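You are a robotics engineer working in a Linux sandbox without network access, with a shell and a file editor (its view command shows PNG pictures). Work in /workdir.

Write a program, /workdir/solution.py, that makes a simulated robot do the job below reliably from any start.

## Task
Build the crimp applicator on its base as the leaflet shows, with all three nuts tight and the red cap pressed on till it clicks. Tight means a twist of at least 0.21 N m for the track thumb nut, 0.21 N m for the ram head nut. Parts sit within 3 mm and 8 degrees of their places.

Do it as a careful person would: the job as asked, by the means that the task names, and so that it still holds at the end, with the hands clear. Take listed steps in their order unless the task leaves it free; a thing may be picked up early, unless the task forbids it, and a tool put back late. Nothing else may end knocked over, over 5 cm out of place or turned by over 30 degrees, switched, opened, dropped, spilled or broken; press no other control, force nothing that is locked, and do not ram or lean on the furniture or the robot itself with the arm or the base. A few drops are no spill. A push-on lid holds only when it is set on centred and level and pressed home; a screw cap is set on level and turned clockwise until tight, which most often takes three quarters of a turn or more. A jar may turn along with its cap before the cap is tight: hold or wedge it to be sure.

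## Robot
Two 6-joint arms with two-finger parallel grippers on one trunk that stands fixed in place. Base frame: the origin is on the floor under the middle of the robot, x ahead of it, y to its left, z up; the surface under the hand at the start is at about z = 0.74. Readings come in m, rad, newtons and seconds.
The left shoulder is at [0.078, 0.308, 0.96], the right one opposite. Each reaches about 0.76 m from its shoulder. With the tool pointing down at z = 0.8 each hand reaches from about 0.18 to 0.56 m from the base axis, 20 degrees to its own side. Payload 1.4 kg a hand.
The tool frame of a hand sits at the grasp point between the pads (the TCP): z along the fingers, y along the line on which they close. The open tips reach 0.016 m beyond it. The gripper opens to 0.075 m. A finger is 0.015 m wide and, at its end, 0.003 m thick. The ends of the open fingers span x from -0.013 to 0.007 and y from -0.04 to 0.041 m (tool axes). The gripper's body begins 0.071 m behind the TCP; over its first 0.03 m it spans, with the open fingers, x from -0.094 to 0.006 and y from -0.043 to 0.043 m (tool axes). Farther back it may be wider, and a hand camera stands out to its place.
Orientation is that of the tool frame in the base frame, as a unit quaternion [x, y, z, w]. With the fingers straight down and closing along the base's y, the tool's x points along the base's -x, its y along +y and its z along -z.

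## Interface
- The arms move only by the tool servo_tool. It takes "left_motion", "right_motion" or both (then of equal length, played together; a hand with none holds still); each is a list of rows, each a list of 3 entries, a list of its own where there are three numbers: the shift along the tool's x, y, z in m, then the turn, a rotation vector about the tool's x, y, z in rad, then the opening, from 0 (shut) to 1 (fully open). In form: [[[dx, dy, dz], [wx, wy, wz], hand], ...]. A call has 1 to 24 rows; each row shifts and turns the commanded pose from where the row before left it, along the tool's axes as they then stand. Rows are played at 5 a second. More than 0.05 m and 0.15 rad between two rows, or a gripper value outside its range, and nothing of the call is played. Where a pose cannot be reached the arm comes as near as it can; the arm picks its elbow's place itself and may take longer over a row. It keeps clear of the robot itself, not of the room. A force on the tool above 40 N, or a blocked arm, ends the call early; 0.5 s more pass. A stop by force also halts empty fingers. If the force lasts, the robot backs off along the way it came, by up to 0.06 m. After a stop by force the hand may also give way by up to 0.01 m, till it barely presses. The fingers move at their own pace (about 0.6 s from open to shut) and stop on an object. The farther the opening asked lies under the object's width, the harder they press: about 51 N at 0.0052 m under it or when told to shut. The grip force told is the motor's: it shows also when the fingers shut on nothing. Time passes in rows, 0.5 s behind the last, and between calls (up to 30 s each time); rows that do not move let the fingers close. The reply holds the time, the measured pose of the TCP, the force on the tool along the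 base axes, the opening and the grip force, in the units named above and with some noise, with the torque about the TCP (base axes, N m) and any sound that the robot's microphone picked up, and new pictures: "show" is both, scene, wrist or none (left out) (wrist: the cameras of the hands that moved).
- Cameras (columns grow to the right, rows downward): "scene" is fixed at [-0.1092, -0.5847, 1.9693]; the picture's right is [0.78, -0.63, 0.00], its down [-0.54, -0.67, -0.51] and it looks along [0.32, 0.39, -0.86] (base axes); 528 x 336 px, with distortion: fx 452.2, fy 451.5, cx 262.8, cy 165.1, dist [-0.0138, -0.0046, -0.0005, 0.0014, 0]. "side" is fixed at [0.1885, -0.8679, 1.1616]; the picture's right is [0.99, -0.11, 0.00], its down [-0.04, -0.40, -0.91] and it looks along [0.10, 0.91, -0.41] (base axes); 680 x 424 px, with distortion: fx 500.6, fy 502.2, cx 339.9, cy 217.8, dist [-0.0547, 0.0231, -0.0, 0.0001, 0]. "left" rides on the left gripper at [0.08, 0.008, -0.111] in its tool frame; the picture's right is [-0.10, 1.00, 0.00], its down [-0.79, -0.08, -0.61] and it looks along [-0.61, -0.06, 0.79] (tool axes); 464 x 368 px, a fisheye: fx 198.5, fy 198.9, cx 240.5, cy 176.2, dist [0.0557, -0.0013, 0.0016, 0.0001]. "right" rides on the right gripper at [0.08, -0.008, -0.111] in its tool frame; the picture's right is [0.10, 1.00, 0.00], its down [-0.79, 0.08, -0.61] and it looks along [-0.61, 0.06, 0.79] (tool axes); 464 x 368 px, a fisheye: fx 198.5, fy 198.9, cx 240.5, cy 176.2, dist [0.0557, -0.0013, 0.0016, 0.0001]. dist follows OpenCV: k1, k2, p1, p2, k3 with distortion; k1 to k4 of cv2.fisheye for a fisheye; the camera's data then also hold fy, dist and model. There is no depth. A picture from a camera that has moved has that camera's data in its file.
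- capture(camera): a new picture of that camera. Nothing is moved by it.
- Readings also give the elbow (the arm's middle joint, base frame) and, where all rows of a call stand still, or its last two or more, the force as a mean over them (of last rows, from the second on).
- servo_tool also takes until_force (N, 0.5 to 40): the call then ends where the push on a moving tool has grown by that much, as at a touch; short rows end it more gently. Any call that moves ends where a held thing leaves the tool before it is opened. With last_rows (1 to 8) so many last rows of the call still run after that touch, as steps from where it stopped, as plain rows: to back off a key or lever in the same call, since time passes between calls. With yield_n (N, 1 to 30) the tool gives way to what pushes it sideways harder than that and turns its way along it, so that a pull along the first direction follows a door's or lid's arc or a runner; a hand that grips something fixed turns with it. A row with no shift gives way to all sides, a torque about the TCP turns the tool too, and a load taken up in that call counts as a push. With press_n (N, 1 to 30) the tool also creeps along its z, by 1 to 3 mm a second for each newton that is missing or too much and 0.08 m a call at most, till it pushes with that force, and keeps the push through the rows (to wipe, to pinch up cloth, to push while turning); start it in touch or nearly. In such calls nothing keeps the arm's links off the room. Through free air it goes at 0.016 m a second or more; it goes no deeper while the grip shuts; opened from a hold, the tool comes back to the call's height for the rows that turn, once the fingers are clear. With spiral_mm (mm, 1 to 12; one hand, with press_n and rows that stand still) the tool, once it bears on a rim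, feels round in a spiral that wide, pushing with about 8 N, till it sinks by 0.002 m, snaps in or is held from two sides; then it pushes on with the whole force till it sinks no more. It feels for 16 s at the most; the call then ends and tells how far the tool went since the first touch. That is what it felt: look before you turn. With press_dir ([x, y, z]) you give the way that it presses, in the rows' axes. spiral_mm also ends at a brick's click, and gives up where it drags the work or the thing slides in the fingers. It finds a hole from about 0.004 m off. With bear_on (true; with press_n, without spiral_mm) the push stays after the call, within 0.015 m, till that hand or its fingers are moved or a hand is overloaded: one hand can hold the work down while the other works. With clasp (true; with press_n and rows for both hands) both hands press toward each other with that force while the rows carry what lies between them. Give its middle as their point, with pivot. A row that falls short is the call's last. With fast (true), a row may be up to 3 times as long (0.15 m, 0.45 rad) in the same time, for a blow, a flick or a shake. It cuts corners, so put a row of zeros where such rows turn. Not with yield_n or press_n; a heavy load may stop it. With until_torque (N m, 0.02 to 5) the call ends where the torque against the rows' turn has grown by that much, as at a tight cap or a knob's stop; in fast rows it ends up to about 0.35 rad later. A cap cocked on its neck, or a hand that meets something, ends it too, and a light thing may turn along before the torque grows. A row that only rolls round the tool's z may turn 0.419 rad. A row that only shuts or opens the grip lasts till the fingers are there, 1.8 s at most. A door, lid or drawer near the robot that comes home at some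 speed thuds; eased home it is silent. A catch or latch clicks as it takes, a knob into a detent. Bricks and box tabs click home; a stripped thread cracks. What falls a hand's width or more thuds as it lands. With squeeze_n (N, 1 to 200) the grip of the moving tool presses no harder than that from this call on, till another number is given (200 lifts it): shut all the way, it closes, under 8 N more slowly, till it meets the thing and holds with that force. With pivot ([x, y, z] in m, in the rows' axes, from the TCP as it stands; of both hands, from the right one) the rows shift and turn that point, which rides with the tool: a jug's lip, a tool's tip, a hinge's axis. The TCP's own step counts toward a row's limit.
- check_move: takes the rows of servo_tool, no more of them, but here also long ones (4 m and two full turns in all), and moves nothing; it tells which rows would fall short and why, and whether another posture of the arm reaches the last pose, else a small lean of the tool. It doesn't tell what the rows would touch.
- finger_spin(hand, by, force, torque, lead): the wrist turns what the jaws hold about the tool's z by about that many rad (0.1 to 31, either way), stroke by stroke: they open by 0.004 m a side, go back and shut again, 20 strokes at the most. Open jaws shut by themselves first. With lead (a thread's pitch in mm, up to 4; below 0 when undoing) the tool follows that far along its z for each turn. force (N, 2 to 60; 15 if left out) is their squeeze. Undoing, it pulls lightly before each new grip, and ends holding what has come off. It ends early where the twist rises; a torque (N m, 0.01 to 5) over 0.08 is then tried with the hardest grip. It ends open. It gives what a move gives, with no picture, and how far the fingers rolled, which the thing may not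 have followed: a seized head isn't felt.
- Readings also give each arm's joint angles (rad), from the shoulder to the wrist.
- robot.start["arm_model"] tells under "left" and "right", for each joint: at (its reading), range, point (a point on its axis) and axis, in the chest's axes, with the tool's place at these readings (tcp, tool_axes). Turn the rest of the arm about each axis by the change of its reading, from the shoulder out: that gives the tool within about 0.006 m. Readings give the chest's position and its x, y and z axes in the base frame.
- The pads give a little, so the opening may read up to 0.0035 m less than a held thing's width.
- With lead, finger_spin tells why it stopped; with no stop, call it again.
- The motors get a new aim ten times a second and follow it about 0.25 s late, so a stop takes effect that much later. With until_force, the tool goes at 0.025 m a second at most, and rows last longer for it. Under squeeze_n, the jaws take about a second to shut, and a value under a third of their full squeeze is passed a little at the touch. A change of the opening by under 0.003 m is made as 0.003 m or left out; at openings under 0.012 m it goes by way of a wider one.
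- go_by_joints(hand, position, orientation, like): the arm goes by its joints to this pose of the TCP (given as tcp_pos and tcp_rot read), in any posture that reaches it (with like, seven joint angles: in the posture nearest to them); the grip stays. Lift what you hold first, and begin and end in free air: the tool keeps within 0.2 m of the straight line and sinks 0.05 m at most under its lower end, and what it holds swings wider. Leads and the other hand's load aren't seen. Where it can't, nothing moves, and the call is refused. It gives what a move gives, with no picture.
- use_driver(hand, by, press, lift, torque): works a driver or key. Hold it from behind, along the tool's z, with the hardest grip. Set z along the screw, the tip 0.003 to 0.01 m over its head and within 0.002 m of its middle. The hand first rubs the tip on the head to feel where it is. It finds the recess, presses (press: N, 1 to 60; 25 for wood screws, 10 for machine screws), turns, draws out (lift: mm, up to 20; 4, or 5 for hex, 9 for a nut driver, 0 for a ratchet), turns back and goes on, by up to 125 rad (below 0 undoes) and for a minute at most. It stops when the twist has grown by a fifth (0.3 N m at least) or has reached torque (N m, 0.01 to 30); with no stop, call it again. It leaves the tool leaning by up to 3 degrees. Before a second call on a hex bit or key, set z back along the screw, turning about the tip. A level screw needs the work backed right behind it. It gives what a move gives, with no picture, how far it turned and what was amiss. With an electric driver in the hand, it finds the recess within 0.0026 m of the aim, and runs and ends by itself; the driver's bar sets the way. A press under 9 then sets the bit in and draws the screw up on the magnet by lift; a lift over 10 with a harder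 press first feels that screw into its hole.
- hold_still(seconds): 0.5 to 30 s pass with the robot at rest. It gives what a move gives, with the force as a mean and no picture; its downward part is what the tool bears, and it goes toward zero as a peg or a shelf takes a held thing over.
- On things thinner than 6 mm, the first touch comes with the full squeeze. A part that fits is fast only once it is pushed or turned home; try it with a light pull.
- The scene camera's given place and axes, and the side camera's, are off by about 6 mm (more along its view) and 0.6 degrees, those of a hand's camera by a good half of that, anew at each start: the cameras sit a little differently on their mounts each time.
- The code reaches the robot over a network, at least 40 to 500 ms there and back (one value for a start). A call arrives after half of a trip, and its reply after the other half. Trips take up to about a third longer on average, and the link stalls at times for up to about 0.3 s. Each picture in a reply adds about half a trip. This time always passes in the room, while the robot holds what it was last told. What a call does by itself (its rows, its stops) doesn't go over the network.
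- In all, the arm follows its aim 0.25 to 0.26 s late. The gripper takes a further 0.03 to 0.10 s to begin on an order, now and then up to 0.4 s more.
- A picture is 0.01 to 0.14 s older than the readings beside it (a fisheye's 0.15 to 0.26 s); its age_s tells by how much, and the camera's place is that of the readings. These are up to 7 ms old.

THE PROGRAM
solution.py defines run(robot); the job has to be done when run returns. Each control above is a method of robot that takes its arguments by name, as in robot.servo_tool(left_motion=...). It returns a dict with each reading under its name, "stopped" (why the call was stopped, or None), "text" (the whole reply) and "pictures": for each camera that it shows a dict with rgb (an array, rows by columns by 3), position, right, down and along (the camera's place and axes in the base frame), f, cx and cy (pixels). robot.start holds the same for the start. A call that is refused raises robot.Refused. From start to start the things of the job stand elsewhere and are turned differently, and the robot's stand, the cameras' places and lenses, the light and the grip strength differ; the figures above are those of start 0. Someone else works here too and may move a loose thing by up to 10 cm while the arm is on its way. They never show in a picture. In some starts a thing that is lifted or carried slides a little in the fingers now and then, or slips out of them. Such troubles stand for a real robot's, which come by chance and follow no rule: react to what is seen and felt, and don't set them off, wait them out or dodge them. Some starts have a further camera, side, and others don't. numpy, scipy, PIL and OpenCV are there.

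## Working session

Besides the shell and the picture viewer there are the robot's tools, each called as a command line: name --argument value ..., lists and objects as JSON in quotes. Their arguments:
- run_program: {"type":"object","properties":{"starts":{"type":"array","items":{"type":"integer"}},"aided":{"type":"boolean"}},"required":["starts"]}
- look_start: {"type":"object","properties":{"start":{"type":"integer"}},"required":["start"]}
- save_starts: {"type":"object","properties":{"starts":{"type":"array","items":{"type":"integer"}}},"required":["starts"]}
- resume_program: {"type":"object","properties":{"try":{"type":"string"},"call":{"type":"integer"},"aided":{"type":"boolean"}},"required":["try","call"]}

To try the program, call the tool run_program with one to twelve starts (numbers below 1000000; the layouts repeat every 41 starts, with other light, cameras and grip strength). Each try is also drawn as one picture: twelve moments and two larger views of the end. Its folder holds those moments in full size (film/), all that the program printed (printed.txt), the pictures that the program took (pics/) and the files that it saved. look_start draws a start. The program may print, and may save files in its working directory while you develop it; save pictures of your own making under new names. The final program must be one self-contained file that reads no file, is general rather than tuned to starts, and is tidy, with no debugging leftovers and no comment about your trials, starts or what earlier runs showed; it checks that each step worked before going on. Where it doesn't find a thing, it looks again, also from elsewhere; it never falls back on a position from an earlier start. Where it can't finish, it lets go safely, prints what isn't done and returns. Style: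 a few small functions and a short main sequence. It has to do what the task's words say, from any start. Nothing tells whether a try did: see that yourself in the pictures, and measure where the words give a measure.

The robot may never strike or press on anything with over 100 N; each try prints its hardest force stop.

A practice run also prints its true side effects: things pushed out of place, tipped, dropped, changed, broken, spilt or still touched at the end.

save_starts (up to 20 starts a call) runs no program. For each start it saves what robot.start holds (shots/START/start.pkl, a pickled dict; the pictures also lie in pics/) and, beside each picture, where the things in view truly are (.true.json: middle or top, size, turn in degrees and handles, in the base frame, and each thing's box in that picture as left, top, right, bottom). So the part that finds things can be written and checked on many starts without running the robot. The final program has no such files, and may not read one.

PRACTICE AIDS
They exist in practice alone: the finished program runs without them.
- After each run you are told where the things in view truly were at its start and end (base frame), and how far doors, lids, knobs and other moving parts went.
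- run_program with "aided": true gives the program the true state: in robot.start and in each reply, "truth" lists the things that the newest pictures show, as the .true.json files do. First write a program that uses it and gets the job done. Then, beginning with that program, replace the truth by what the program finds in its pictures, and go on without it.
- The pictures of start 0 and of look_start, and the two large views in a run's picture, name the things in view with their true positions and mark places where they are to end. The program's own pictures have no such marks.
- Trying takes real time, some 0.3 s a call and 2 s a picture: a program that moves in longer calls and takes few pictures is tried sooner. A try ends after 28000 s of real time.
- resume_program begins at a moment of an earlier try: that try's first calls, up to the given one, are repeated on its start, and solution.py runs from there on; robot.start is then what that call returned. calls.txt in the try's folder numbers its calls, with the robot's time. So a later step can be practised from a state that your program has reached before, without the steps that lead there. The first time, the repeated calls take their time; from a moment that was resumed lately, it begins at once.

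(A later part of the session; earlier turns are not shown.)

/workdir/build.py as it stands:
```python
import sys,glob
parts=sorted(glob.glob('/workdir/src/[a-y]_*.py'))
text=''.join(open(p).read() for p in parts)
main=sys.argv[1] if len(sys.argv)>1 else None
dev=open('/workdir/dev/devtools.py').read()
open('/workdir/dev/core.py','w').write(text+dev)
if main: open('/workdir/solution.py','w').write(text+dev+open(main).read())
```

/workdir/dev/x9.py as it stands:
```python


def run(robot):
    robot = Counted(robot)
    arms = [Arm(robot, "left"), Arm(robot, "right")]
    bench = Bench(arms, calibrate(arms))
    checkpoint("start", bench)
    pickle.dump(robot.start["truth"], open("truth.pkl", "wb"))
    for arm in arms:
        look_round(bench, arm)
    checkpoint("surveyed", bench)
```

```bash
cd /workdir && cat src/g_bench.py src/i_planning.py src/j_looking.py
```

```text
# ---------------------------------------------------------------- what is known of the bench

@dataclass(eq=False)
class Part:
    kind: Kind
    at: np.ndarray = None       # where it lies loose
    in_hand: np.ndarray = None  # where it is in the hand that holds it
    width: float = 0.0          # the width by which it is held

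    @property
    def shape(self):
        return self.kind.shape

    @property
    def centre(self):
        return carry(self.at, self.shape.bounds.mean(0))


class Bench:
    def __init__(self, arms, base):
        self.arms, self.base, self.first_base = arms, base, base
        self.boards = [base @ LEFT_PLACE, base @ RIGHT_PLACE]
        self.loose, self.seated = [], {}

    def floor(self):
        return [(TABLE, shift(z=TABLE_Z)), (LEFT_BOARD, self.boards[0]), (RIGHT_BOARD, self.boards[1])]

    def applicator(self, without=None):
        return [(BASE, self.base)] + [(step.kind.shape, self.base @ seat) for step, seat in self.seated.items() if step is not without]

    def see_base(self, view):
        """The base's pose as this view has it."""
        found = fit(BASE, self.base, [view], spread(2, 0.5), self.applicator()[1:], MEDIUM, view_error=spread(0.02, 0.01))
        note("  base", round(found.support, 2), found.count, mmdeg(gap(found.at, self.base)))
        return found.at

    def things(self, without=None):
        """Everything that stands on the table and the boards."""
        fixed = [(TRUNK, np.eye(4)), (LEAFLET, self.first_base), (NEIGHBOURS, self.first_base), (HOLDERS, self.boards[1])]
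        return fixed + self.applicator(without) + [(part.shape, part.at) for part in self.loose if part is not without]

    def other(self, arm):
        return self.arms[arm is self.arms[0]]

    def obstacles(self, arm, without=None):
        return self.floor() + self.things(without) + self.other(arm).zones()


# ---------------------------------------------------------------- choosing grasps, and where to set a part down between them

TILTS = np.arange(48) * 7.5 * DEG
DEPTHS, DEPTH_COSTS = np.array([1.5, 3.5, 6.0]) * MM, np.array([1.6, 0.5, 0.0])
BACK_OFF = np.array([0, 8, 18, 32]) * MM
TAKING_SLACK, LEAVING_SLACK = 10 * MM, 5 * MM
HOVER = 14
REGRASP_COST = 4.0


@lru_cache(None)
def grasps(kind):
    """The hand's poses on a part, their widths and costs; grasps that differ only in tilt follow each other."""
    hands, widths, costs = [], [], []
    for point, axis, width, own in kind.pinches:
        sides = [0] if len(kind.alike) > 1 and kind is not LEVER else [0, np.pi]
        for side, (depth, cost) in itertools.product(sides, zip(DEPTHS, DEPTH_COSTS)):
            frame = pose(np.array(point) * MM) @ turn("z", side + {"x": np.pi / 2, "y": 0}[axis]) @ FINGERS_DOWN
            poses = frame @ turn("y", TILTS) @ shift(z=depth - FINGER_TIP)
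            cuts = clearance(hand_with_camera(round(width) + 8), poses, [(kind.shape, np.eye(4))]) < 2.4 * MM
            hands.append(poses)
            widths.append(np.full(len(poses), width * MM))
            costs.append(np.where(cuts, np.inf, cost + own))
    return np.vstack(hands), np.concatenate(widths), np.concatenate(costs)


def posture_costs(arm, hands, lift):
    """How awkward it is for the arm to hold its hand like this, and higher by the lift; inf where it can't."""
    room = np.minimum(joint_room(arm.joints_for(hands)), joint_room(arm.joints_for(raised(hands, lift))) + 0.02)
    lean = np.arccos(np.clip(-hands[:, 2, 2], -1, 1))
    return np.where(room > 0.04, 0.1 / np.maximum(room, 0.04) + (lean / (35 * DEG)) ** 2, np.inf)


def squeeze_costs(hands, width, floor, things, lift):
    """How cramped it is for the hand to come and go there; inf where it does not fit."""
    shape = hand_with_camera(round(width / MM))
    costs = np.where(clearance(shape, hands, floor[1:], 4 * MM) > 0.7 * MM, 0.0, np.inf)
    beside = np.full(len(hands), 9 * MM)
    for moved in [hands @ shift(z=-way) for way in BACK_OFF] + [raised(hands, lift * share) for share in (0.3, 1)]:
        some = np.flatnonzero(np.isfinite(costs) & (beside > -1.5 * MM))
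        beside[some] = np.minimum(beside[some], clearance(shape, moved[some], things, 9 * MM))
    return np.where(beside > -1.5 * MM, costs + ((9 * MM - beside) / (4 * MM)) ** 2.5, np.inf)


def above(level, kind, at, slack):
    """For each grasp and each of the part's like poses: whether the hand points down and stays over the level."""
    holds, widths, own = grasps(kind)
    hands = at @ kind.alike @ holds[:, None]
    fine = np.isfinite(own)[:, None] & (hands[..., 2, 2] < -0.2)
    for width in np.unique(widths):
        some = fine & (widths == width)[:, None]
        heights = hands[some][:, 2, :3] @ hand_with_camera(round((width + slack) / MM)).vertices.T
        fine[some] = heights.min(1) + hands[some][:, 2, 3] > level + 0.7 * MM
    return fine


class Station:
    """A pose of a part, and what it costs each arm to hold it there by each grasp in each of its like poses."""

    def __init__(self, bench, kind, at, things, slack, lift, fine=None):
        self.bench, self.kind, self.at, self.things, self.slack, self.lift = bench, kind, at, things, slack, lift
        self.rows = np.argwhere(above(TABLE_Z, kind, at, slack) if fine is None else fine)
        self.hands = at @ kind.alike[self.rows[:, 1]] @ grasps(kind)[0][self.rows[:, 0]]
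        self.postures = np.array([posture_costs(arm, self.hands, lift) for arm in bench.arms])
        self.squeezes, self.checked = np.zeros(len(self.rows)), np.zeros(len(grasps(kind)[0]), bool)
        self.update()

    def update(self):
        self.costs = np.full((2, len(self.checked), len(self.kind.alike)), np.inf, np.float32)
        self.costs[:, self.rows[:, 0], self.rows[:, 1]] = self.postures + self.squeezes
        self.least = self.costs.min(2)

    def check(self, grasp):
        """Adds what the things round about cost to this grasp and its neighbours in tilt. Tells if that was news."""
        if self.checked[grasp]:
            return False
        family = np.arange(len(self.checked)) // 12 == grasp // 12
        some = family[self.rows[:, 0]] & np.isfinite(self.postures).any(0)
        width = grasps(self.kind)[1][grasp] + self.slack
        self.squeezes[some] = squeeze_costs(self.hands[some], width, self.bench.floor(), self.things, self.lift)
        self.checked |= family
        self.update()
        return True

    def like(self, arm, grasp):
        return self.kind.alike[self.costs[arm, grasp].argmin()]


def free_spots(bench, part):
    """Level places with room round them: the best in the middle, on the left and on the right."""
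    front = bench.first_base[0, 3] - 0.21
    spots = np.array([(x, y, TABLE_Z) for x in np.arange(front + 0.05, 0.5, 0.015) for y in np.arange(-0.42, 0.43, 0.015)])
    size = norm(np.ptp(part.shape.bounds, axis=0)) / 2
    level = np.ones(len(spots), bool)
    for board, at in bench.floor()[1:]:
        outside = (np.abs(carry(inverse(at), spots)[:, :2]) - board.bounds[1, :2]).max(1)
        spots[outside < 0, 2] += BOARD_TOP * MM
        level &= np.abs(outside) > size + 12 * MM
    probes = np.vstack([carry(at, shape.probes) for shape, at in bench.things(part)[1:]])
    room = cKDTree(probes[probes[:, 2] < TABLE_Z + 0.08, :2]).query(spots[:, :2])[0] - size
    spots, room = spots[level & (room > 12 * MM)], room[level & (room > 12 * MM)]
    wishes = [(0.33, 0.0), (0.38, 0.23), (0.38, -0.23), (0.46, 0.33), (0.46, -0.33)]
    best = {(0.4 * norm(spots[:, :2] - wish) - np.minimum(room, 0.06)).argmin() for wish in wishes if len(spots)}
    return spots[sorted(best)]


def stopovers(bench, part):
    """The poses in which the part may be set down."""
    kind, things, stations = part.kind, bench.things(part), []
    for rest in kind.rests:
        level = abs(rest[2, 2]) > 0.9
        if kind.is_round and not level and len(kind.alike) > len(ROUND):
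            continue
        yaws = ROUND[:1] if kind.is_round and level else ROUND[:12] if level and kind.alike is HALVES else ROUND
        fine = above(0, kind, kind.resting(np.zeros(3), rest), TAKING_SLACK)
        for spot, yaw in itertools.product(free_spots(bench, part), yaws):
            stations.append(Station(bench, kind, kind.resting(spot, yaw @ rest), things, TAKING_SLACK, 30 * MM, fine))
    return stations


@dataclass
class Move:
    """An arm takes a part by the hold and brings it to its seat with a spin, or else to a stopover."""
    arm: Arm
    hold: np.ndarray
    width: float
    cost: float
    spin: np.ndarray
    stopover: np.ndarray = None


def cheapest_chain(stations, own):
    """The cheapest legs (from, to, arm, grasp) from the first station to the second, and their cost."""
    least = np.array([station.least for station in stations]).reshape(len(stations), -1)
    to_go, legs = np.full(len(stations), np.inf), {}
    to_go[1] = 0
    for _ in range(4 if len(stations) > 2 else 1):
        arrivals = least + to_go[:, None]
        arrivals[0], arrivals[2:] = np.inf, arrivals[2:] + REGRASP_COST
        totals = least + arrivals.min(0) + np.tile(own, 2)
        for start in np.flatnonzero(totals.min(1) < to_go - 1e-6):
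            best = totals[start].argmin()
            legs[start], to_go[start] = (start, arrivals[:, best].argmin(), *divmod(best, len(own))), totals[start, best]
    chain = [legs[0]] if 0 in legs else []
    while chain and chain[-1][1] != 1:
        chain.append(legs[chain[-1][1]])
    return chain, to_go[0]


def plan(bench, part, step):
    """The first move of the best way to get the part to its place."""
    kind, things = part.kind, bench.things(part)
    holds, widths, own = grasps(kind)
    part.at = kind.squared(part.at)
    travel = (step.entry + HOVER - step.place[2]) * MM
    stations = [Station(bench, kind, part.at, things, TAKING_SLACK, kind.lift * MM),
                Station(bench, kind, raised(bench.base @ step.seat, 2 * MM), things, LEAVING_SLACK, travel)]
    while True:
        chain, cost = cheapest_chain(stations, own)
        if any([stations[end].check(grasp) for *ends, _, grasp in chain for end in ends]):
            continue
        if len(stations) > 2 or cost < REGRASP_COST + 3 or not (more := stopovers(bench, part)):
            break
        stations += more
    if not chain:
        raise Trouble(f"no grasp takes the {kind.name} to its place")
    note("plan", kind.name, "%.1f" % cost, [(bench.arms[a].side, g // 144, g // 48 % 3, (g % 48 * 7.5 + 180) % 360 - 180, stations[e].at[:3, 3].round(2).tolist(), stations[e].at[2, :3].round(1).tolist()) for _, e, a, g in np.array(chain).tolist()])
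    _, end, arm, grasp = chain[0]
    like = stations[0].like(arm, grasp)
    spin = stations[end].like(arm, grasp) @ inverse(like)
    return Move(bench.arms[arm], like @ holds[grasp], widths[grasp], cost, spin, None if end == 1 else stations[end].at @ spin)


# ---------------------------------------------------------------- taking a closer look

@lru_cache(None)
def lookouts(sign):
    """Many poses of the hand over the table, from which to choose where to look from."""
    low, high = (0.2, -0.62, 0.79, -2.6, -1.4, -0.4), (0.64, 0.62, 1.0, 2.6, 0.4, 0.4)
    x, y, z, yaw, pitch, roll = np.random.default_rng(0).uniform(low, high, (200000, 6)).T
    hands = shift(x, y, z) @ turn("z", yaw) @ turn("y", pitch) @ turn("x", roll) @ FINGERS_DOWN
    hands = hands[joint_room(backward(sign, hands)) > 0.1]
    rooms = [clearance(hand_with_camera(75), batch, [(TABLE, shift(z=TABLE_Z)), (TRUNK, np.eye(4))], 0.03)
             for batch in np.array_split(hands, 40)]
    return hands[np.concatenate(rooms) >= 0.03]


def vantage(arm, bench, target, eyes=(), without=None, size=15 * MM):
    """A posture from which the camera sees the target from near by, and from another side than the given eyes."""
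    hands, other = lookouts(arm.sign), bench.other(arm)
    wrists, other_wrist = (poses[..., 1, :] @ inverse(WRIST_TO_TCP)[:, 3] for poses in (hands, other.hand))
    rays = target - hands[:, :3] @ arm.mount[:, 3]
    ahead = np.sum(unit(rays) * (hands[:, :3, :3] @ arm.mount[:3, 2]), 1)
    costs = norm(rays) / 0.03 + 3 * (1 - ahead) + 3 * norm(hands[:, :3, 3] - arm.hand[:3, 3])
    costs += 0.3 * (3 - np.sum(hands[:, :3, :3] * arm.hand[:3, :3], (1, 2))) + 8 * np.maximum(unit(rays)[:, 2] + 0.5, 0)
    for eye in eyes:
        costs += 6 * np.cos(angle_between(rays, target - eye)) ** 2
    order = np.flatnonzero((ahead > 0.6) & (arm.sign * (other_wrist - wrists) > 0.12))
    order = order[np.argsort(costs[order])]
    points = target + size * np.array([(0, 0, 0), (0.8, 0, 0.5), (-0.8, 0, 0.5), (0, 0.8, 0.5), (0, -0.8, 0.5)])
    obstacles, screens = bench.obstacles(arm), placed_planes(bench.things(without) + other.body()[:1])
    found = []
    for batch in np.split(order[:6000], range(150, min(len(order), 6000), 150)):
        batch = batch[arm.would_see(hands[batch], points).all(1)]
        for things in (obstacles[-3:], obstacles[:-3]):
            batch = batch[clearance(hand_with_camera(75), hands[batch], things, 18 * MM) >= 18 * MM]
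        found += [(costs[i] + 10 * hidden(target - rays[i], points, screens).mean(), i) for i in batch]
        if len(found) > 60 or (found and len(batch) and min(found)[0] <= costs[batch[-1]]):
            break
    for _, i in sorted(found):
        if joint_room(arm.joints_for(hands[i])) > 0.02:
            return arm.joints_for(hands[i])
    raise Trouble(f"the {arm.side} camera can't get a view")


def look_at(arm, bench, target, eyes=(), without=None, size=15 * MM):
    arm.travel(vantage(arm, bench, target, eyes, without, size), bench.obstacles(arm), OPENING)
    return arm.look()


def survey_postures(arm, bench, things, count, seed):
    """Postures high over this arm's half of the table, from which the camera sees all of it several times."""
    xs, ys = np.meshgrid(np.arange(-0.24, 0.16, 0.03), np.arange(-0.03, 0.46, 0.03))
    points = carry(bench.first_base, np.c_[xs.ravel(), -arm.sign * ys.ravel(), np.full(xs.size, 0.012)])
    hands = lookouts(arm.sign)
    cameras = hands @ arm.mount
    keep = (cameras[:, 2, 2] < -0.7) & (cameras[:, 2, 3] < TABLE_Z + 0.27) & (arm.sign * hands[:, 1, 3] < 0.03)
    keep[keep] = carry(hands[keep], hand_with_camera(75).vertices)[..., 2].min(1) > TABLE_Z + 0.135
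    hands = np.random.default_rng(seed).permutation(hands[keep])[:500]
    hands = hands[(clearance(hand_with_camera(75), hands, things, 0.02) >= 0.02) & (joint_room(arm.joints_for(hands)) > 0.03)]
    rays = points - (hands @ arm.mount)[:, None, :3, 3]
    shown = np.vstack([arm.would_see(batch, points) for batch in np.array_split(hands, 8)])
    worth, unseen, chosen = shown * np.minimum((0.2 / norm(rays)) ** 3, 0.6), np.ones(len(points)), []
    for _ in range(count):
        chosen.append((worth @ unseen ** 2).argmax())
        unseen *= 1 - worth[chosen[-1]]
        worth = worth * np.minimum(norm(rays[:, 0] - rays[chosen[-1], 0]) / 0.1, 1)[:, None]
    note("unseen", np.sort(unseen)[[len(unseen) // 2, -20, -1]])
    return shortest_tour(arm.joints, list(arm.joints_for(hands[chosen])))


def look_round(bench, arm, count=7, seed=0):
    """Pictures of this arm's half of the table."""
    park(bench.other(arm), bench.obstacles(bench.other(arm)))
    things, views = bench.obstacles(arm), []
    for joints in survey_postures(arm, bench, things, count, seed):
        arm.travel(joints, things + [(CLUTTER, bench.first_base)] * bool(views), OPENING)
        views.append(arm.look())
    return views
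```

```bash
cd /workdir && cat src/l_handling.py src/m_mounting.py src/n_screwing.py dev/common4.py dev/x8.py
```

```text
# ---------------------------------------------------------------- taking parts and setting them down

STAND_OFF = 32 * MM


def fit_held(arm, view, others):
    """Measures where the held part is in the hand; it may have slid or swung between the pads."""
    part, axes = arm.load, np.kron(np.eye(2), arm.hand[:3, :3])
    swing = 1 if norm(np.ptp(part.shape.bounds, axis=0)) < 0.065 else 3
    prior = axes @ np.diag(spread((1.5, 0.4, 0.6), (0.7, swing, 0.7 * swing)) ** -2.0) @ axes.T
    found = fit(part.shape, arm.hand @ part.in_hand, [view], prior, others, view_error=spread(0.15, 0.05))
    note("  part", round(found.support, 2), found.count, mmdeg(gap(inverse(arm.hand) @ found.at, part.in_hand)))
    part.in_hand = inverse(arm.hand) @ found.at
    return found


def take(bench, part, move):
    """From the stand-off over the part: shuts the fingers on it and lifts it clear."""
    arm, goal = move.arm, part.at @ move.hold
    arm.glide(goal @ shift(z=-0.022), grip=(move.width + TAKING_SLACK) / OPENING, rest=1)
    arm.glide(goal, pace=5 * MM)
    arm.open_to(0, rest=1)
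    note("  shut", mmdeg(gap(arm.hand, goal)), "width %.1f of %.1f" % (arm.width / MM, move.width / MM))
    if not -3.5 * MM < arm.width - move.width < 1.5 * MM:
        arm.open_to(move.width + TAKING_SLACK, rest=1)
        back_off(arm)
        raise Trouble(f"the fingers missed the {part.kind.name}")
    part.in_hand = inverse(move.hold)
    bench.loose.remove(part)
    arm.load = part
    view = arm.look()
    fit_held(arm, view, bench.things())
    show(view, part.shape, arm.hand @ part.in_hand)
    start = arm.hand
    arm.glide(raised(start, (part.kind.lift + 6) * MM), pace=8 * MM, free=False, rest=1)
    note("  lifted", mmdeg(gap(arm.hand, start)), arm.force)


def back_off(arm):
    arm.glide(arm.hand @ shift(z=-STAND_OFF), pace=8 * MM, free=False, rest=1)


def let_go(arm, slack):
    arm.send([arm.joints + arm.droop] * 2, [arm.grip, (arm.width + 1 * MM + slack) / OPENING], rest=0)
    arm.read(arm.reply)
    arm.load = None
    back_off(arm)


def set_down(bench, arm, at):
    part = arm.load
    arm.travel(arm.joints_for(raised(at, 20 * MM) @ inverse(part.in_hand)), bench.obstacles(arm))
    view = arm.look()
    fit_held(arm, view, [])
    show(view, part.shape, arm.hand @ part.in_hand)
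    goal = at @ inverse(part.in_hand)
    arm.glide(goal, pace=4 * MM, free=False, rest=0)
    arm.bear(arm.joints_for(goal), -2.0 * UP)
    note("  set down", mmdeg(gap(arm.hand, goal)), arm.force)
    part.at = pose(gap(arm.hand, goal)[:3] * [1, 1, 0]) @ at
    let_go(arm, TAKING_SLACK)
    bench.loose.append(part)


# ---------------------------------------------------------------- setting a held part on its pins or in its slot

CATCH, SCATTER = 1.2 * MM, 0.8 * MM
WIND_UP = FRICTION * np.array([-2.5, -2.5, -0.5, 1, 1, 0])[:, None]


class Mounting:
    """A held part on its way into its place. Heights are those of its underside over the table, in mm."""

    def __init__(self, bench, arm, step, spin):
        self.bench, self.arm, self.step, self.spin, self.part = bench, arm, step, spin, arm.load
        self.base = bench.base

    def hand_for(self, height, offset=(0, 0, 0)):
        over = shift(offset[0], offset[1], (height - self.step.place[2]) * MM) @ self.step.seat @ turn("z", offset[2])
        return self.base @ over @ self.spin @ inverse(self.part.in_hand)

    @property
    def pose(self):
        return inverse(self.base @ self.step.seat) @ self.arm.hand @ self.part.in_hand @ inverse(self.spin)

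    @property
    def height(self):
        return self.pose[2, 3] / MM + self.step.place[2]

    @property
    def offset(self):
        return np.r_[self.pose[:2, 3], heading(self.pose)]

    def measure(self):
        """Finds the base and the held part in one picture, so that the arm's own errors drop out."""
        arm, view = self.arm, self.arm.look()
        self.base = self.bench.see_base(view)
        held = fit_held(arm, view, [(BASE, self.base)])
        show(view, self.part.shape, arm.hand @ self.part.in_hand, [(BASE, self.base)])

    def peck(self, offset, force=4.0):
        """Brings every joint to its angle from the same side, then lowers the part by the shoulder alone."""
        arm, goal = self.arm, self.hand_for(self.step.entry, offset)
        joints = arm.joints_for(goal)
        joints = arm.joints_for(goal @ inverse(arm.hand_at(joints, 1.0)) @ arm.hand_at(joints))
        aim = arm.aim_for(joints)
        lower = aim + SHOULDER * (FRICTION[1] + np.array([-0.5, 0, 0.4])[:, None] * DEG)
        press = lower[-1] + arm.strain(joints, -force * UP)
        if not arm.send([*(aim - 0.7 * DEG * SHOULDER + WIND_UP), *lower, press], rest=1):
            raise Trouble("the part met something hard")
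        arm.pass_through(joints - DEG)
        arm.read(arm.reply)

    def settle_depth(self, height):
        """The part has come to rest at a known height: that tells how far along the camera's ray it truly is."""
        arm, part = self.arm, self.part
        ray = unit(carry(part.in_hand, part.shape.bounds.mean(0)) - arm.mount[:3, 3])
        error = np.clip((height - self.height) * MM, -3 * MM, 3 * MM)
        part.in_hand = pose(ray * error / min(arm.hand[2, :3] @ ray, -0.6)) @ part.in_hand

    def enter(self):
        """Pecks where the hole is likeliest to be, given the pecks that failed, till the part sinks in."""
        span = 0 if self.part.kind.is_round else self.step.span * MM
        rng = np.random.default_rng(0)
        holes = rng.normal(size=(700, 3)) * [0.8 * MM, 0.8 * MM, 0.6 * DEG * (span > 0)] * rng.choice([1, 1, 2.5], (700, 1))

        def chance(aims, blur):
            apart = aims[..., None, :] - holes
            miss = np.hypot(np.abs(apart[..., 0]) + np.abs(apart[..., 2]) * span, apart[..., 1])
            return 0.9 / (1 + np.exp(np.minimum((miss - CATCH) / blur, 50)))

        belief, drift, aim = np.ones(len(holes)), np.zeros(3), np.zeros(3)
        for count in range(1, 9):
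            self.peck(aim - drift)
            note("  peck aim", aim / (MM, MM, DEG), "got", self.offset / (MM, MM, DEG), "h %.1f" % (self.height - self.step.entry), "F", self.arm.force)
            if self.height < self.step.entry - 3.5 or self.height > self.step.entry + 6:
                return self.height < self.step.entry and norm(self.offset[:2]) < 6 * MM
            miss = self.offset - aim
            drift += miss * (0.8 if norm(miss[:2]) > 3 * MM else 1 / (count + 1))
            if count == 1:
                self.settle_depth(self.step.entry)
            belief *= 1 - chance(self.offset, 0.25 * MM)
            aim = holes[(chance(holes, 0.6 * SCATTER) @ belief).argmax()]
        return False

    def lower(self, force=4.0):
        """Takes the part down to its seat, shaking it past what it catches on."""
        arm, seat, offset = self.arm, self.step.place[2], self.offset
        for attempt in range(4):
            path = arm.straight(self.hand_for(self.height, offset), self.hand_for(seat, offset), 4 * MM)
            arm.follow(path, free=False, rest=0) if attempt == 0 else None
            arm.bear(path[-1], -force * (1 + 0.5 * attempt) * UP, shake=attempt)
            note("  lower", self.offset / (MM, MM, DEG), "h %.1f" % (self.height - seat), "F", arm.force, arm.sounds)
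            if self.height < seat + 2.5:
                return True
        return False

    def insert(self):
        arm, entry = self.arm, self.step.entry
        arm.travel(arm.joints_for(self.hand_for(entry + HOVER)), self.bench.obstacles(arm))
        for attempt in range(3):
            if attempt:
                arm.glide(self.hand_for(entry + HOVER), pace=5 * MM)
            self.measure()
            if self.enter():
                return
        raise Trouble(f"the {self.part.kind.name} does not go in")


# ---------------------------------------------------------------- screwing a nut down

TIGHT = 0.36
STROKE_SLACK = 12 * MM


def widest_stroke(bench, step):
    """The arm, the grasp and the two ends of the widest turn that the hand can give the seated nut."""
    kind, at, things = step.kind, bench.base @ step.seat, bench.things(step)
    own, best = grasps(kind)[2], (np.inf,)
    for arm in bench.arms:
        costs = hold_costs(arm, kind, at, bench.floor(), things, STROKE_SLACK, 20 * MM, np.arange(len(own)) // len(TILTS) == 1)
        for grasp in np.flatnonzero(np.isfinite(costs).any(1)):
            for first, count in itertools.product(range(len(ROUND)), range(2, 18)):
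                cost = 40 / (count - 1) + costs[grasp, (first + np.arange(count)) % len(ROUND)].max() / 3
                if cost < best[0]:
                    best = cost, arm, grasps(kind)[0][grasp], first * 15 * DEG, (first + count - 1) * 15 * DEG
    if len(best) == 1:
        raise Trouble(f"no hand can turn the {kind.name}")
    return best[1:]


def screw(bench, step):
    """Turns the nut down stroke by stroke till it twice withstands the twist for tight."""
    arm, hold, low, high = widest_stroke(bench, step)
    note("screw", arm.side, low / DEG, high / DEG, "tilt", np.arccos(-hold[2, 2]) / DEG)
    park(bench.other(arm), bench.obstacles(bench.other(arm)))
    wide = grasps(step.kind)[1][0] + STROKE_SLACK
    arm.travel(arm.joints_for(bench.base @ step.seat @ turn("z", high) @ hold @ shift(z=-0.032)), bench.obstacles(arm), wide)
    view = arm.look()
    seat = bench.see_base(view) @ step.seat
    show(view, step.kind.shape, seat)

    def arc(start, end, pace, force=0.0):
        path = arm.joints_for(seat @ turn("z", np.linspace(start, end, int(abs(end - start) / pace) + 2)) @ hold)
        return path[1:] + arm.droop + FRICTION * np.sign(np.diff(path, axis=0)) + [arm.strain(q, -force * UP) for q in path[1:]]

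    def angle():
        middle = (low + high) / 2
        return middle + heading(inverse(seat @ turn("z", middle)) @ arm.hand @ inverse(hold))

    arm.glide(seat @ turn("z", high) @ hold, pace=6 * MM)
    turned, stops, now = 0.0, 0, high
    while stops < 3 and turned < 10 * 2 * np.pi:
        back = arc(now, high, 0.4)
        arm.send([backward(arm.sign, arm.aim), *back, back[-1], back[-1]], [wide / OPENING] * (len(back) + 2) + [0], 0, fast=True)
        arm.read(arm.reply)
        width = arm.width
        if abs(arm.width - (wide - STROKE_SLACK)) > 4 * MM:
            raise Trouble(f"the {step.kind.name} is not between the fingers")
        if stops:
            done = arm.send(arc(high, max(low, high - 1.2), 0.06, 2), rest=0, until_torque=TIGHT)
        else:
            done = arm.send(arc(high, low, 0.4, 2), rest=0, fast=True, until_torque=0.18)
        arm.read(arm.reply)
        now = angle()
        turned += high - now
        stops = stops + 1 if not done and "torque" in arm.stop else 0
        p = inverse(seat) @ arm.hand @ inverse(hold)
        note("   stroke %.0f total %.2f" % ((high - now) / DEG, turned / 2 / np.pi), stops, p[:3, 3] / MM, "w %.1f" % (width / MM), arm.force, arm.twist, arm.sounds)
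    arm.open_to(wide)
    arm.glide(arm.hand @ shift(z=-0.032), pace=8 * MM, free=False)
    show(arm.look(), step.kind.shape, seat)
    if stops < 3:
        raise Trouble(f"the {step.kind.name} does not come tight")
def examine(bench, part, move):
    arm = move.arm
    park(bench.other(arm), bench.obstacles(bench.other(arm)))
    arm.anchor()
    hover = part.at @ move.hold @ shift(z=-STAND_OFF)
    if arm.width < 0.06:
        arm.open_to(OPENING, rest=1)
    views = [look_at(arm, bench, part.centre, [(hover @ arm.mount)[:3, 3]], part)]
    arm.travel(arm.joints_for(hover), bench.obstacles(arm), max(move.width + 14 * MM, 0.04))
    views.append(arm.look())
    others = bench.things(part)
    rng = np.random.default_rng(0)
    doubt = spread(4, 4)
    found = max((fit(part.shape, part.at, views, doubt, others, WIDE, nudged(part.at, rng.normal(0, 1, 6) * doubt * (i > 0))) for i in range(8)), key=lambda f: f.support)
    note("  fit", found.support, found.count, mmdeg(gap(found.at, part.at)))
    part.at = found.at
    for v in views:
        show(v, part.shape, part.at)


def do_step(bench, i):
    step = STEPS[i]
    part = [p for p in bench.loose if p.kind is step.kind][0]
    while True:
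        move = plan(bench, part, step)
        examine(bench, part, move)
        take(bench, part, move)
        if move.stopover is None:
            break
        set_down(bench, move.arm, move.stopover)
    job = Mounting(bench, move.arm, step, move.spin)
    job.insert()
    return job


def finish(job):
    arm, step, bench = job.arm, job.step, job.bench
    let_go(arm, LEAVING_SLACK)
    bench.seated[step] = step.seat
    show(arm.look(), step.kind.shape, job.base @ step.seat)
    checkpoint(str(STEPS.index(step)), bench)


def run(robot):
    bench = restore(robot, "/workdir/runs/031_start37/cp_2.pkl")
    for i in (13, 14, 15, 16, 17, 18, 19):
        try:
            job = do_step(bench, i)
            if i != 19:
                job.lower()
            finish(job)
            if i == 19:
                screw(bench, STEPS[i])
        except Trouble as e:
            note("TROUBLE", e)
            if any(a.load for a in bench.arms):
                break
```

```bash
cd /workdir && cat dev/devtools.py
```

```text
import pickle, time, os, sys
np.set_printoptions(precision=2, suppress=True, linewidth=220)
T0 = time.time()
NOTE_FILE = [None]


def note(*words, **kw):
    if NOTE_FILE[0] is None:
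        NOTE_FILE[0] = open("log.txt", "w") if "runs" in os.getcwd() else sys.stdout
    print("%4d" % (time.time() - T0), *words, file=NOTE_FILE[0], flush=True, **kw)


def save(name, rgb):
    cv2.imwrite(name, np.ascontiguousarray(np.clip(rgb, 0, 255).astype(np.uint8)[..., ::-1]))


def tiles(ims, c):
    ims = list(ims)
    while len(ims) % c:
        ims.append(ims[0] * 0)
    return np.vstack([np.hstack(ims[i:i + c]) for i in range(0, len(ims), c)])


def closeup(view, centre, half, things=(), n=400, gamma=0.75, others=()):
    d = unit(np.asarray(centre) - view.eye)
    u = unit(np.cross(d, UP if abs(d[2]) < 0.98 else (1, 0, 0))); v = np.cross(d, u)
    g = np.linspace(-half, half, n)
    m = view.project(centre + g[None, :, None] * u + g[:, None, None] * v).astype(np.float32)
    im = cv2.remap(view.image, m, None, cv2.INTER_CUBIC)
    im = (255 * (np.clip(im, 0, 255) / 255) ** gamma).astype(np.uint8)
    for k, (shape, at) in enumerate(things):
        P = carry(at, view.visible(shape, at, [t for j, t in enumerate(things) if j != k] + list(others))[0]) - view.eye
        P = P[P @ d > 0.01]
        P = P / (P @ d)[:, None] * norm(centre - view.eye)
        for q in (np.c_[P @ u, P @ v] + half) / (2 * half) * (n - 1):
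            if np.abs(q).max() < 2000:
                cv2.circle(im, (int(q[0] * 16), int(q[1] * 16)), 13, ((0, 255, 0), (255, 0, 255), (0, 255, 255))[k % 3], -1, cv2.LINE_AA, 4)
    return im


class Counted:
    def __init__(self, robot, first=0):
        self.robot, self.calls, self.start, self.Refused, self.pics = robot, first, robot.start, robot.Refused, None

    def __getattr__(self, name):
        if name.startswith("__"):
        def call(**kw):
            self.calls += 1
            return getattr(self.robot, name)(**kw)
        return call


def checkpoint(name, bench):
    robot = bench.arms[0].robot
    state = dict(calls=robot.calls, pics=getattr(robot, "pics", None) or {s: robot.start["pictures"][s] for s in ("left", "right")}, arms=[{k: v for k, v in a.__dict__.items() if k not in ("robot", "reply", "load", "sight")} for a in bench.arms],
                 base=bench.base, first_base=bench.first_base, boards=bench.boards, loose=[(p.kind.name, p.at) for p in bench.loose],
                 seated={STEPS.index(s): at for s, at in bench.seated.items()})
    pickle.dump(state, open(f"cp_{name}.pkl", "wb"))
    note("CHECKPOINT", name, robot.calls)


def restore(robot, path):
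    state = pickle.load(open(path, "rb")) if isinstance(path, str) else path
    robot = Counted(robot, state["calls"])
    robot.pics = state.get("pics") or {s: pickle.load(open("/workdir/shots/37/start.pkl", "rb"))["pictures"][s] for s in ("left", "right")}
    arms = []
    for d in state["arms"]:
        a = Arm.__new__(Arm); a.__dict__.update(d, robot=robot, load=None, reply=robot.start); arms.append(a)
        a.sight = View(state["pics"][a.side] if "pics" in state else pickle.load(open("/workdir/shots/37/start.pkl", "rb"))["pictures"][a.side], a.told_mount)
    bench = Bench(arms, state["first_base"])
    kinds = {s.kind.name: s.kind for s in STEPS}
    bench.base, bench.boards = state["base"], state["boards"]
    bench.loose = [Part(kinds[n], at) for n, at in state["loose"]]
    bench.seated = {STEPS[i]: STEPS[i].seat for i, at in state["seated"].items()}
    return bench


def mmdeg(step):
    return np.r_[step[:3] / MM, step[3:] / DEG]


IMS = []


def show(view, shape, at, more=(), half=None):
    half = half or max(0.03, 0.6 * norm(np.ptp(shape.bounds, axis=0)))
    IMS.append(closeup(view, carry(at, shape.bounds.mean(0)), half, [(shape, at), *more], 240))
    if "runs" in os.getcwd():
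        save("sheet%d.png" % ((len(IMS) - 1) // 24), tiles(IMS[(len(IMS) - 1) // 24 * 24:], 6))


def record(arm, reply):
    if "runs" in os.getcwd() and hasattr(arm.robot, "calls"):
        picture = dict(reply["pictures"][arm.side])
        picture["rgb"] = cv2.imencode(".png", picture["rgb"])[1]
        with open("views.pkl", "ab") as f:
            pickle.dump(dict(call=arm.robot.calls, side=arm.side, picture=picture, at=arm.hand @ arm.mount, hand=arm.hand, width=arm.width, truth=reply.get("truth"),
                             load=arm.load and (arm.load.kind.name, arm.load.in_hand)), f)


def recorded(run):
    out = []
    with open(f"/workdir/runs/{run}/views.pkl", "rb") as f:
        while True:
            try:
                d = pickle.load(f)
            except EOFError:
                return out
            d["picture"]["rgb"] = cv2.imdecode(d["picture"]["rgb"], 1)
            out.append(d)


def as_view(d):
    return View(d["picture"], d["at"], [(hand_shape(round(d["width"] / MM)), d["hand"])])
```

```bash
cd /workdir && python build.py dev/x9.py
```

```text
(no output)
```

run_program --starts '[0,1,2,9]' --aided true

```text
start 0: the program ran to its end; ended at 148 s after 79 calls; force stops 0; side effects: none; picture: runs/033_start0/film.png
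truly, at the start (base frame, m): applicator base middle [0.435, 0.02, 0.778], turned -90.0 degrees; track spacer middle [0.285, 0.26, 0.756], turned -90.0 degrees; drag washer middle [0.361, 0.272, 0.752], turned 148.0 degrees; track spacer middle [0.355, 0.213, 0.756], turned -45.0 degrees; drag washer middle [0.251, 0.209, 0.752], turned 81.0 degrees; feed track middle [0.266, 0.334, 0.753], turned 31.0 degrees; strip guide middle [0.36, 0.355, 0.752], turned -90.0 degrees; pivot bush middle [0.477, 0.26, 0.754], turned -90.0 degrees; feed lever middle [0.431, 0.416, 0.753], turned -139.0 degrees; applicator ram middle [0.387, -0.196, 0.761], turned -66.0 degrees; wire anvil middle [0.429, -0.166, 0.761], turned -96.0 degrees; wire crimper middle [0.477, -0.265, 0.779], turned -90.0 degrees; insulation anvil middle [0.252, -0.327, 0.761], turned -137.0 degrees; insulation crimper middle [0.477, -0.335, 0.779], turned -90.0 degrees; wire dial middle [0.293, -0.138, 0.753], turned -130.0 degrees; insulation dial middle [0.26, -0.205, 0.753], turned 51.0 degrees
truly, at the end (base frame, m): applicator base middle [0.435, 0.02, 0.778], turned -90.0 degrees; track spacer middle [0.285, 0.26, 0.756], turned -90.0 degrees; drag washer middle [0.361, 0.272, 0.752], turned 148.0 degrees; track spacer middle [0.355, 0.213, 0.756], turned -45.0 degrees; drag washer middle [0.251, 0.209, 0.752], turned 81.0 degrees; feed track middle [0.266, 0.334, 0.753], turned 31.0 degrees; strip guide middle [0.36, 0.355, 0.752], turned -90.0 degrees; pivot bush middle [0.477, 0.26, 0.754], turned -90.0 degrees; feed lever middle [0.431, 0.416, 0.753], turned -139.0 degrees; applicator ram middle [0.387, -0.196, 0.761], turned -66.0 degrees; wire anvil middle [0.429, -0.166, 0.761],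 turned -96.0 degrees; wire crimper middle [0.477, -0.265, 0.779], turned -90.0 degrees; insulation anvil middle [0.252, -0.327, 0.761], turned -137.0 degrees; insulation crimper middle [0.477, -0.335, 0.779], turned -90.0 degrees; wire dial middle [0.293, -0.138, 0.753], turned -130.0 degrees; insulation dial middle [0.26, -0.205, 0.753], turned 51.0 degrees

start 1: the program ran to its end; ended at 130 s after 79 calls; force stops 0; side effects: none; picture: runs/033_start1/film.png
truly, at the start (base frame, m): applicator base middle [0.485, 0.07, 0.778], turned -90.0 degrees; track spacer middle [0.335, 0.31, 0.756], turned -90.0 degrees; drag washer middle [0.395, 0.31, 0.752], turned -90.0 degrees; track spacer middle [0.377, 0.21, 0.752], turned 23.0 degrees; drag washer middle [0.484, 0.23, 0.752], turned -103.0 degrees; feed track middle [0.34, 0.405, 0.753], turned -90.0 degrees; strip guide middle [0.41, 0.405, 0.752], turned -90.0 degrees; pivot bush middle [0.58, 0.181, 0.746], turned -12.0 degrees; feed lever middle [0.499, 0.382, 0.753], turned -4.0 degrees; applicator ram middle [0.308, -0.067, 0.758], turned -26.0 degrees; wire anvil middle [0.493, -0.191, 0.761], turned -22.0 degrees; wire crimper middle [0.527, -0.215, 0.779], turned -90.0 degrees; insulation anvil middle [0.281, -0.304, 0.753], turned -89.0 degrees; insulation crimper middle [0.527, -0.285, 0.779], turned -90.0 degrees; wire dial middle [0.337, -0.194, 0.753], turned 39.0 degrees; insulation dial middle [0.409, -0.175, 0.753], turned 119.0 degrees
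truly, at the end (base frame, m): applicator base middle [0.485, 0.07, 0.778], turned -90.0 degrees; track spacer middle [0.335, 0.31, 0.756], turned -90.0 degrees; drag washer middle [0.395, 0.31, 0.752], turned -90.0 degrees; track spacer middle [0.377, 0.21, 0.752], turned 23.0 degrees; drag washer middle [0.484, 0.23, 0.752], turned -103.0 degrees; feed track middle [0.34, 0.405, 0.753], turned -90.0 degrees; strip guide middle [0.41, 0.405, 0.752], turned -90.0 degrees; pivot bush middle [0.58, 0.181, 0.746], turned -12.0 degrees; feed lever middle [0.499, 0.382, 0.753], turned -4.0 degrees; applicator ram middle [0.308, -0.067, 0.758], turned -26.0 degrees; wire anvil middle [0.493, -0.191, 0.761], turned -22.0 degrees; wire crimper middle [0.527, -0.215, 0.779], turned -90.0 degrees; insulation anvil middle [0.281, -0.304, 0.753], turned -89.0 degrees; insulation crimper middle [0.527, -0.285, 0.779], turned -90.0 degrees; wire dial middle [0.337, -0.194, 0.753], turned 39.0 degrees; insulation dial middle [0.409, -0.175, 0.753], turned 119.0 degrees

start 2: the program ran to its end; ended at 132 s after 81 calls; force stops 0; side effects: none; picture: runs/033_start2/film.png
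truly, at the start (base frame, m): applicator base middle [0.535, -0.03, 0.778], turned -90.0 degrees; track spacer middle [0.329, 0.302, 0.75], turned -103.0 degrees; drag washer middle [0.449, 0.232, 0.752], turned 8.0 degrees; track spacer middle [0.339, 0.19, 0.752], turned -147.0 degrees; drag washer middle [0.568, 0.266, 0.752], turned 170.0 degrees; feed track middle [0.39, 0.305, 0.753], turned -90.0 degrees; strip guide middle [0.46, 0.305, 0.752], turned -90.0 degrees; pivot bush middle [0.577, 0.21, 0.754], turned -90.0 degrees; feed lever middle [0.527, 0.129, 0.753], turned 153.0 degrees; applicator ram middle [0.445, -0.243, 0.77], turned -165.0 degrees; wire anvil middle [0.521, -0.189, 0.761], turned 117.0 degrees; wire crimper middle [0.577, -0.315, 0.779], turned -90.0 degrees; insulation anvil middle [0.339, -0.424, 0.753], turned -123.0 degrees; insulation crimper middle [0.577, -0.385, 0.779], turned -90.0 degrees; wire dial middle [0.429, -0.15, 0.745], turned 31.0 degrees; insulation dial middle [0.348, -0.171, 0.75], turned -23.0 degrees
truly, at the end (base frame, m): applicator base middle [0.535, -0.03, 0.778], turned -90.0 degrees; track spacer middle [0.329, 0.302, 0.75], turned -103.0 degrees; drag washer middle [0.449, 0.232, 0.752], turned 8.0 degrees; track spacer middle [0.339, 0.19, 0.752], turned -147.0 degrees; drag washer middle [0.568, 0.266, 0.752], turned 170.0 degrees; feed track middle [0.39, 0.305, 0.753], turned -90.0 degrees; strip guide middle [0.46, 0.305, 0.752], turned -90.0 degrees; pivot bush middle [0.577, 0.21, 0.754], turned -90.0 degrees; feed lever middle [0.527, 0.129, 0.753], turned 153.0 degrees; applicator ram middle [0.445, -0.243, 0.77], turned -165.0 degrees; wire anvil middle [0.521, -0.189, 0.761], turned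 117.0 degrees; wire crimper middle [0.577, -0.315, 0.779], turned -90.0 degrees; insulation anvil middle [0.339, -0.424, 0.753], turned -123.0 degrees; insulation crimper middle [0.577, -0.385, 0.779], turned -90.0 degrees; wire dial middle [0.429, -0.15, 0.745], turned 31.0 degrees; insulation dial middle [0.348, -0.171, 0.75], turned -23.0 degrees

start 9: the program crashed; ended at 47 s after 30 calls; force stops 0; side effects: none; picture: runs/033_start9/film.png
truly, at the start (base frame, m): applicator base middle [0.585, -0.03, 0.778], turned -90.0 degrees; track spacer middle [0.418, 0.208, 0.756], turned -42.0 degrees; drag washer middle [0.495, 0.21, 0.752], turned -90.0 degrees; track spacer middle [0.496, 0.122, 0.756], turned 75.0 degrees; drag washer middle [0.394, 0.169, 0.749], turned -161.0 degrees; feed track middle [0.413, 0.281, 0.753], turned -156.0 degrees; strip guide middle [0.51, 0.305, 0.752], turned -90.0 degrees; pivot bush middle [0.627, 0.21, 0.754], turned -90.0 degrees; feed lever middle [0.39, 0.378, 0.749], turned -88.0 degrees; applicator ram middle [0.586, -0.225, 0.8], turned -90.0 degrees; wire anvil middle [0.498, -0.195, 0.761], turned -145.0 degrees; wire crimper middle [0.627, -0.315, 0.779], turned -90.0 degrees; insulation anvil middle [0.53, -0.349, 0.761], turned 42.0 degrees; insulation crimper middle [0.627, -0.385, 0.779], turned -90.0 degrees; wire dial middle [0.498, -0.245, 0.753], turned 67.0 degrees; insulation dial middle [0.396, -0.258, 0.752], turned 134.0 degrees
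truly, at the end (base frame, m): applicator base middle [0.585, -0.03, 0.778], turned -90.0 degrees; track spacer middle [0.418, 0.208, 0.756], turned -42.0 degrees; drag washer middle [0.495, 0.21, 0.752], turned -90.0 degrees; track spacer middle [0.496, 0.122, 0.756], turned 75.0 degrees; drag washer middle [0.394, 0.169, 0.749], turned -161.0 degrees; feed track middle [0.413, 0.281, 0.753], turned -156.0 degrees; strip guide middle [0.51, 0.305, 0.752], turned -90.0 degrees; pivot bush middle [0.627, 0.21, 0.754], turned -90.0 degrees; feed lever middle [0.39, 0.378, 0.749], turned -88.0 degrees; applicator ram middle [0.586, -0.225, 0.8], turned -90.0 degrees; wire anvil middle [0.498, -0.195, 0.761], turned -145.0 degrees; wire crimper middle [0.627, -0.315, 0.779], turned -90.0 degrees; insulation anvil middle [0.53, -0.349, 0.761], turned 42.0 degrees; insulation crimper middle [0.627, -0.385, 0.779], turned -90.0 degrees; wire dial middle [0.498, -0.245, 0.753], turned 67.0 degrees; insulation dial middle [0.396, -0.258, 0.752], turned 134.0 degrees
Traceback (most recent call last):
  File "solution.py", line 1713, in run
    bench = Bench(arms, calibrate(arms))
                        ~~~~~~~~~^^^^^^
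  File "solution.py", line 1039, in calibrate
    for joints in [None] + tuning_postures(arm, base, things, count):
                           ~~~~~~~~~~~~~~~^^^^^^^^^^^^^^^^^^^^^^^^^^
  File "solution.py", line 945, in tuning_postures
    chosen.append(joints[apart.argmax()])
                         ~~~~~~~~~~~~^^
ValueError: attempt to get argmax of an empty sequence
```

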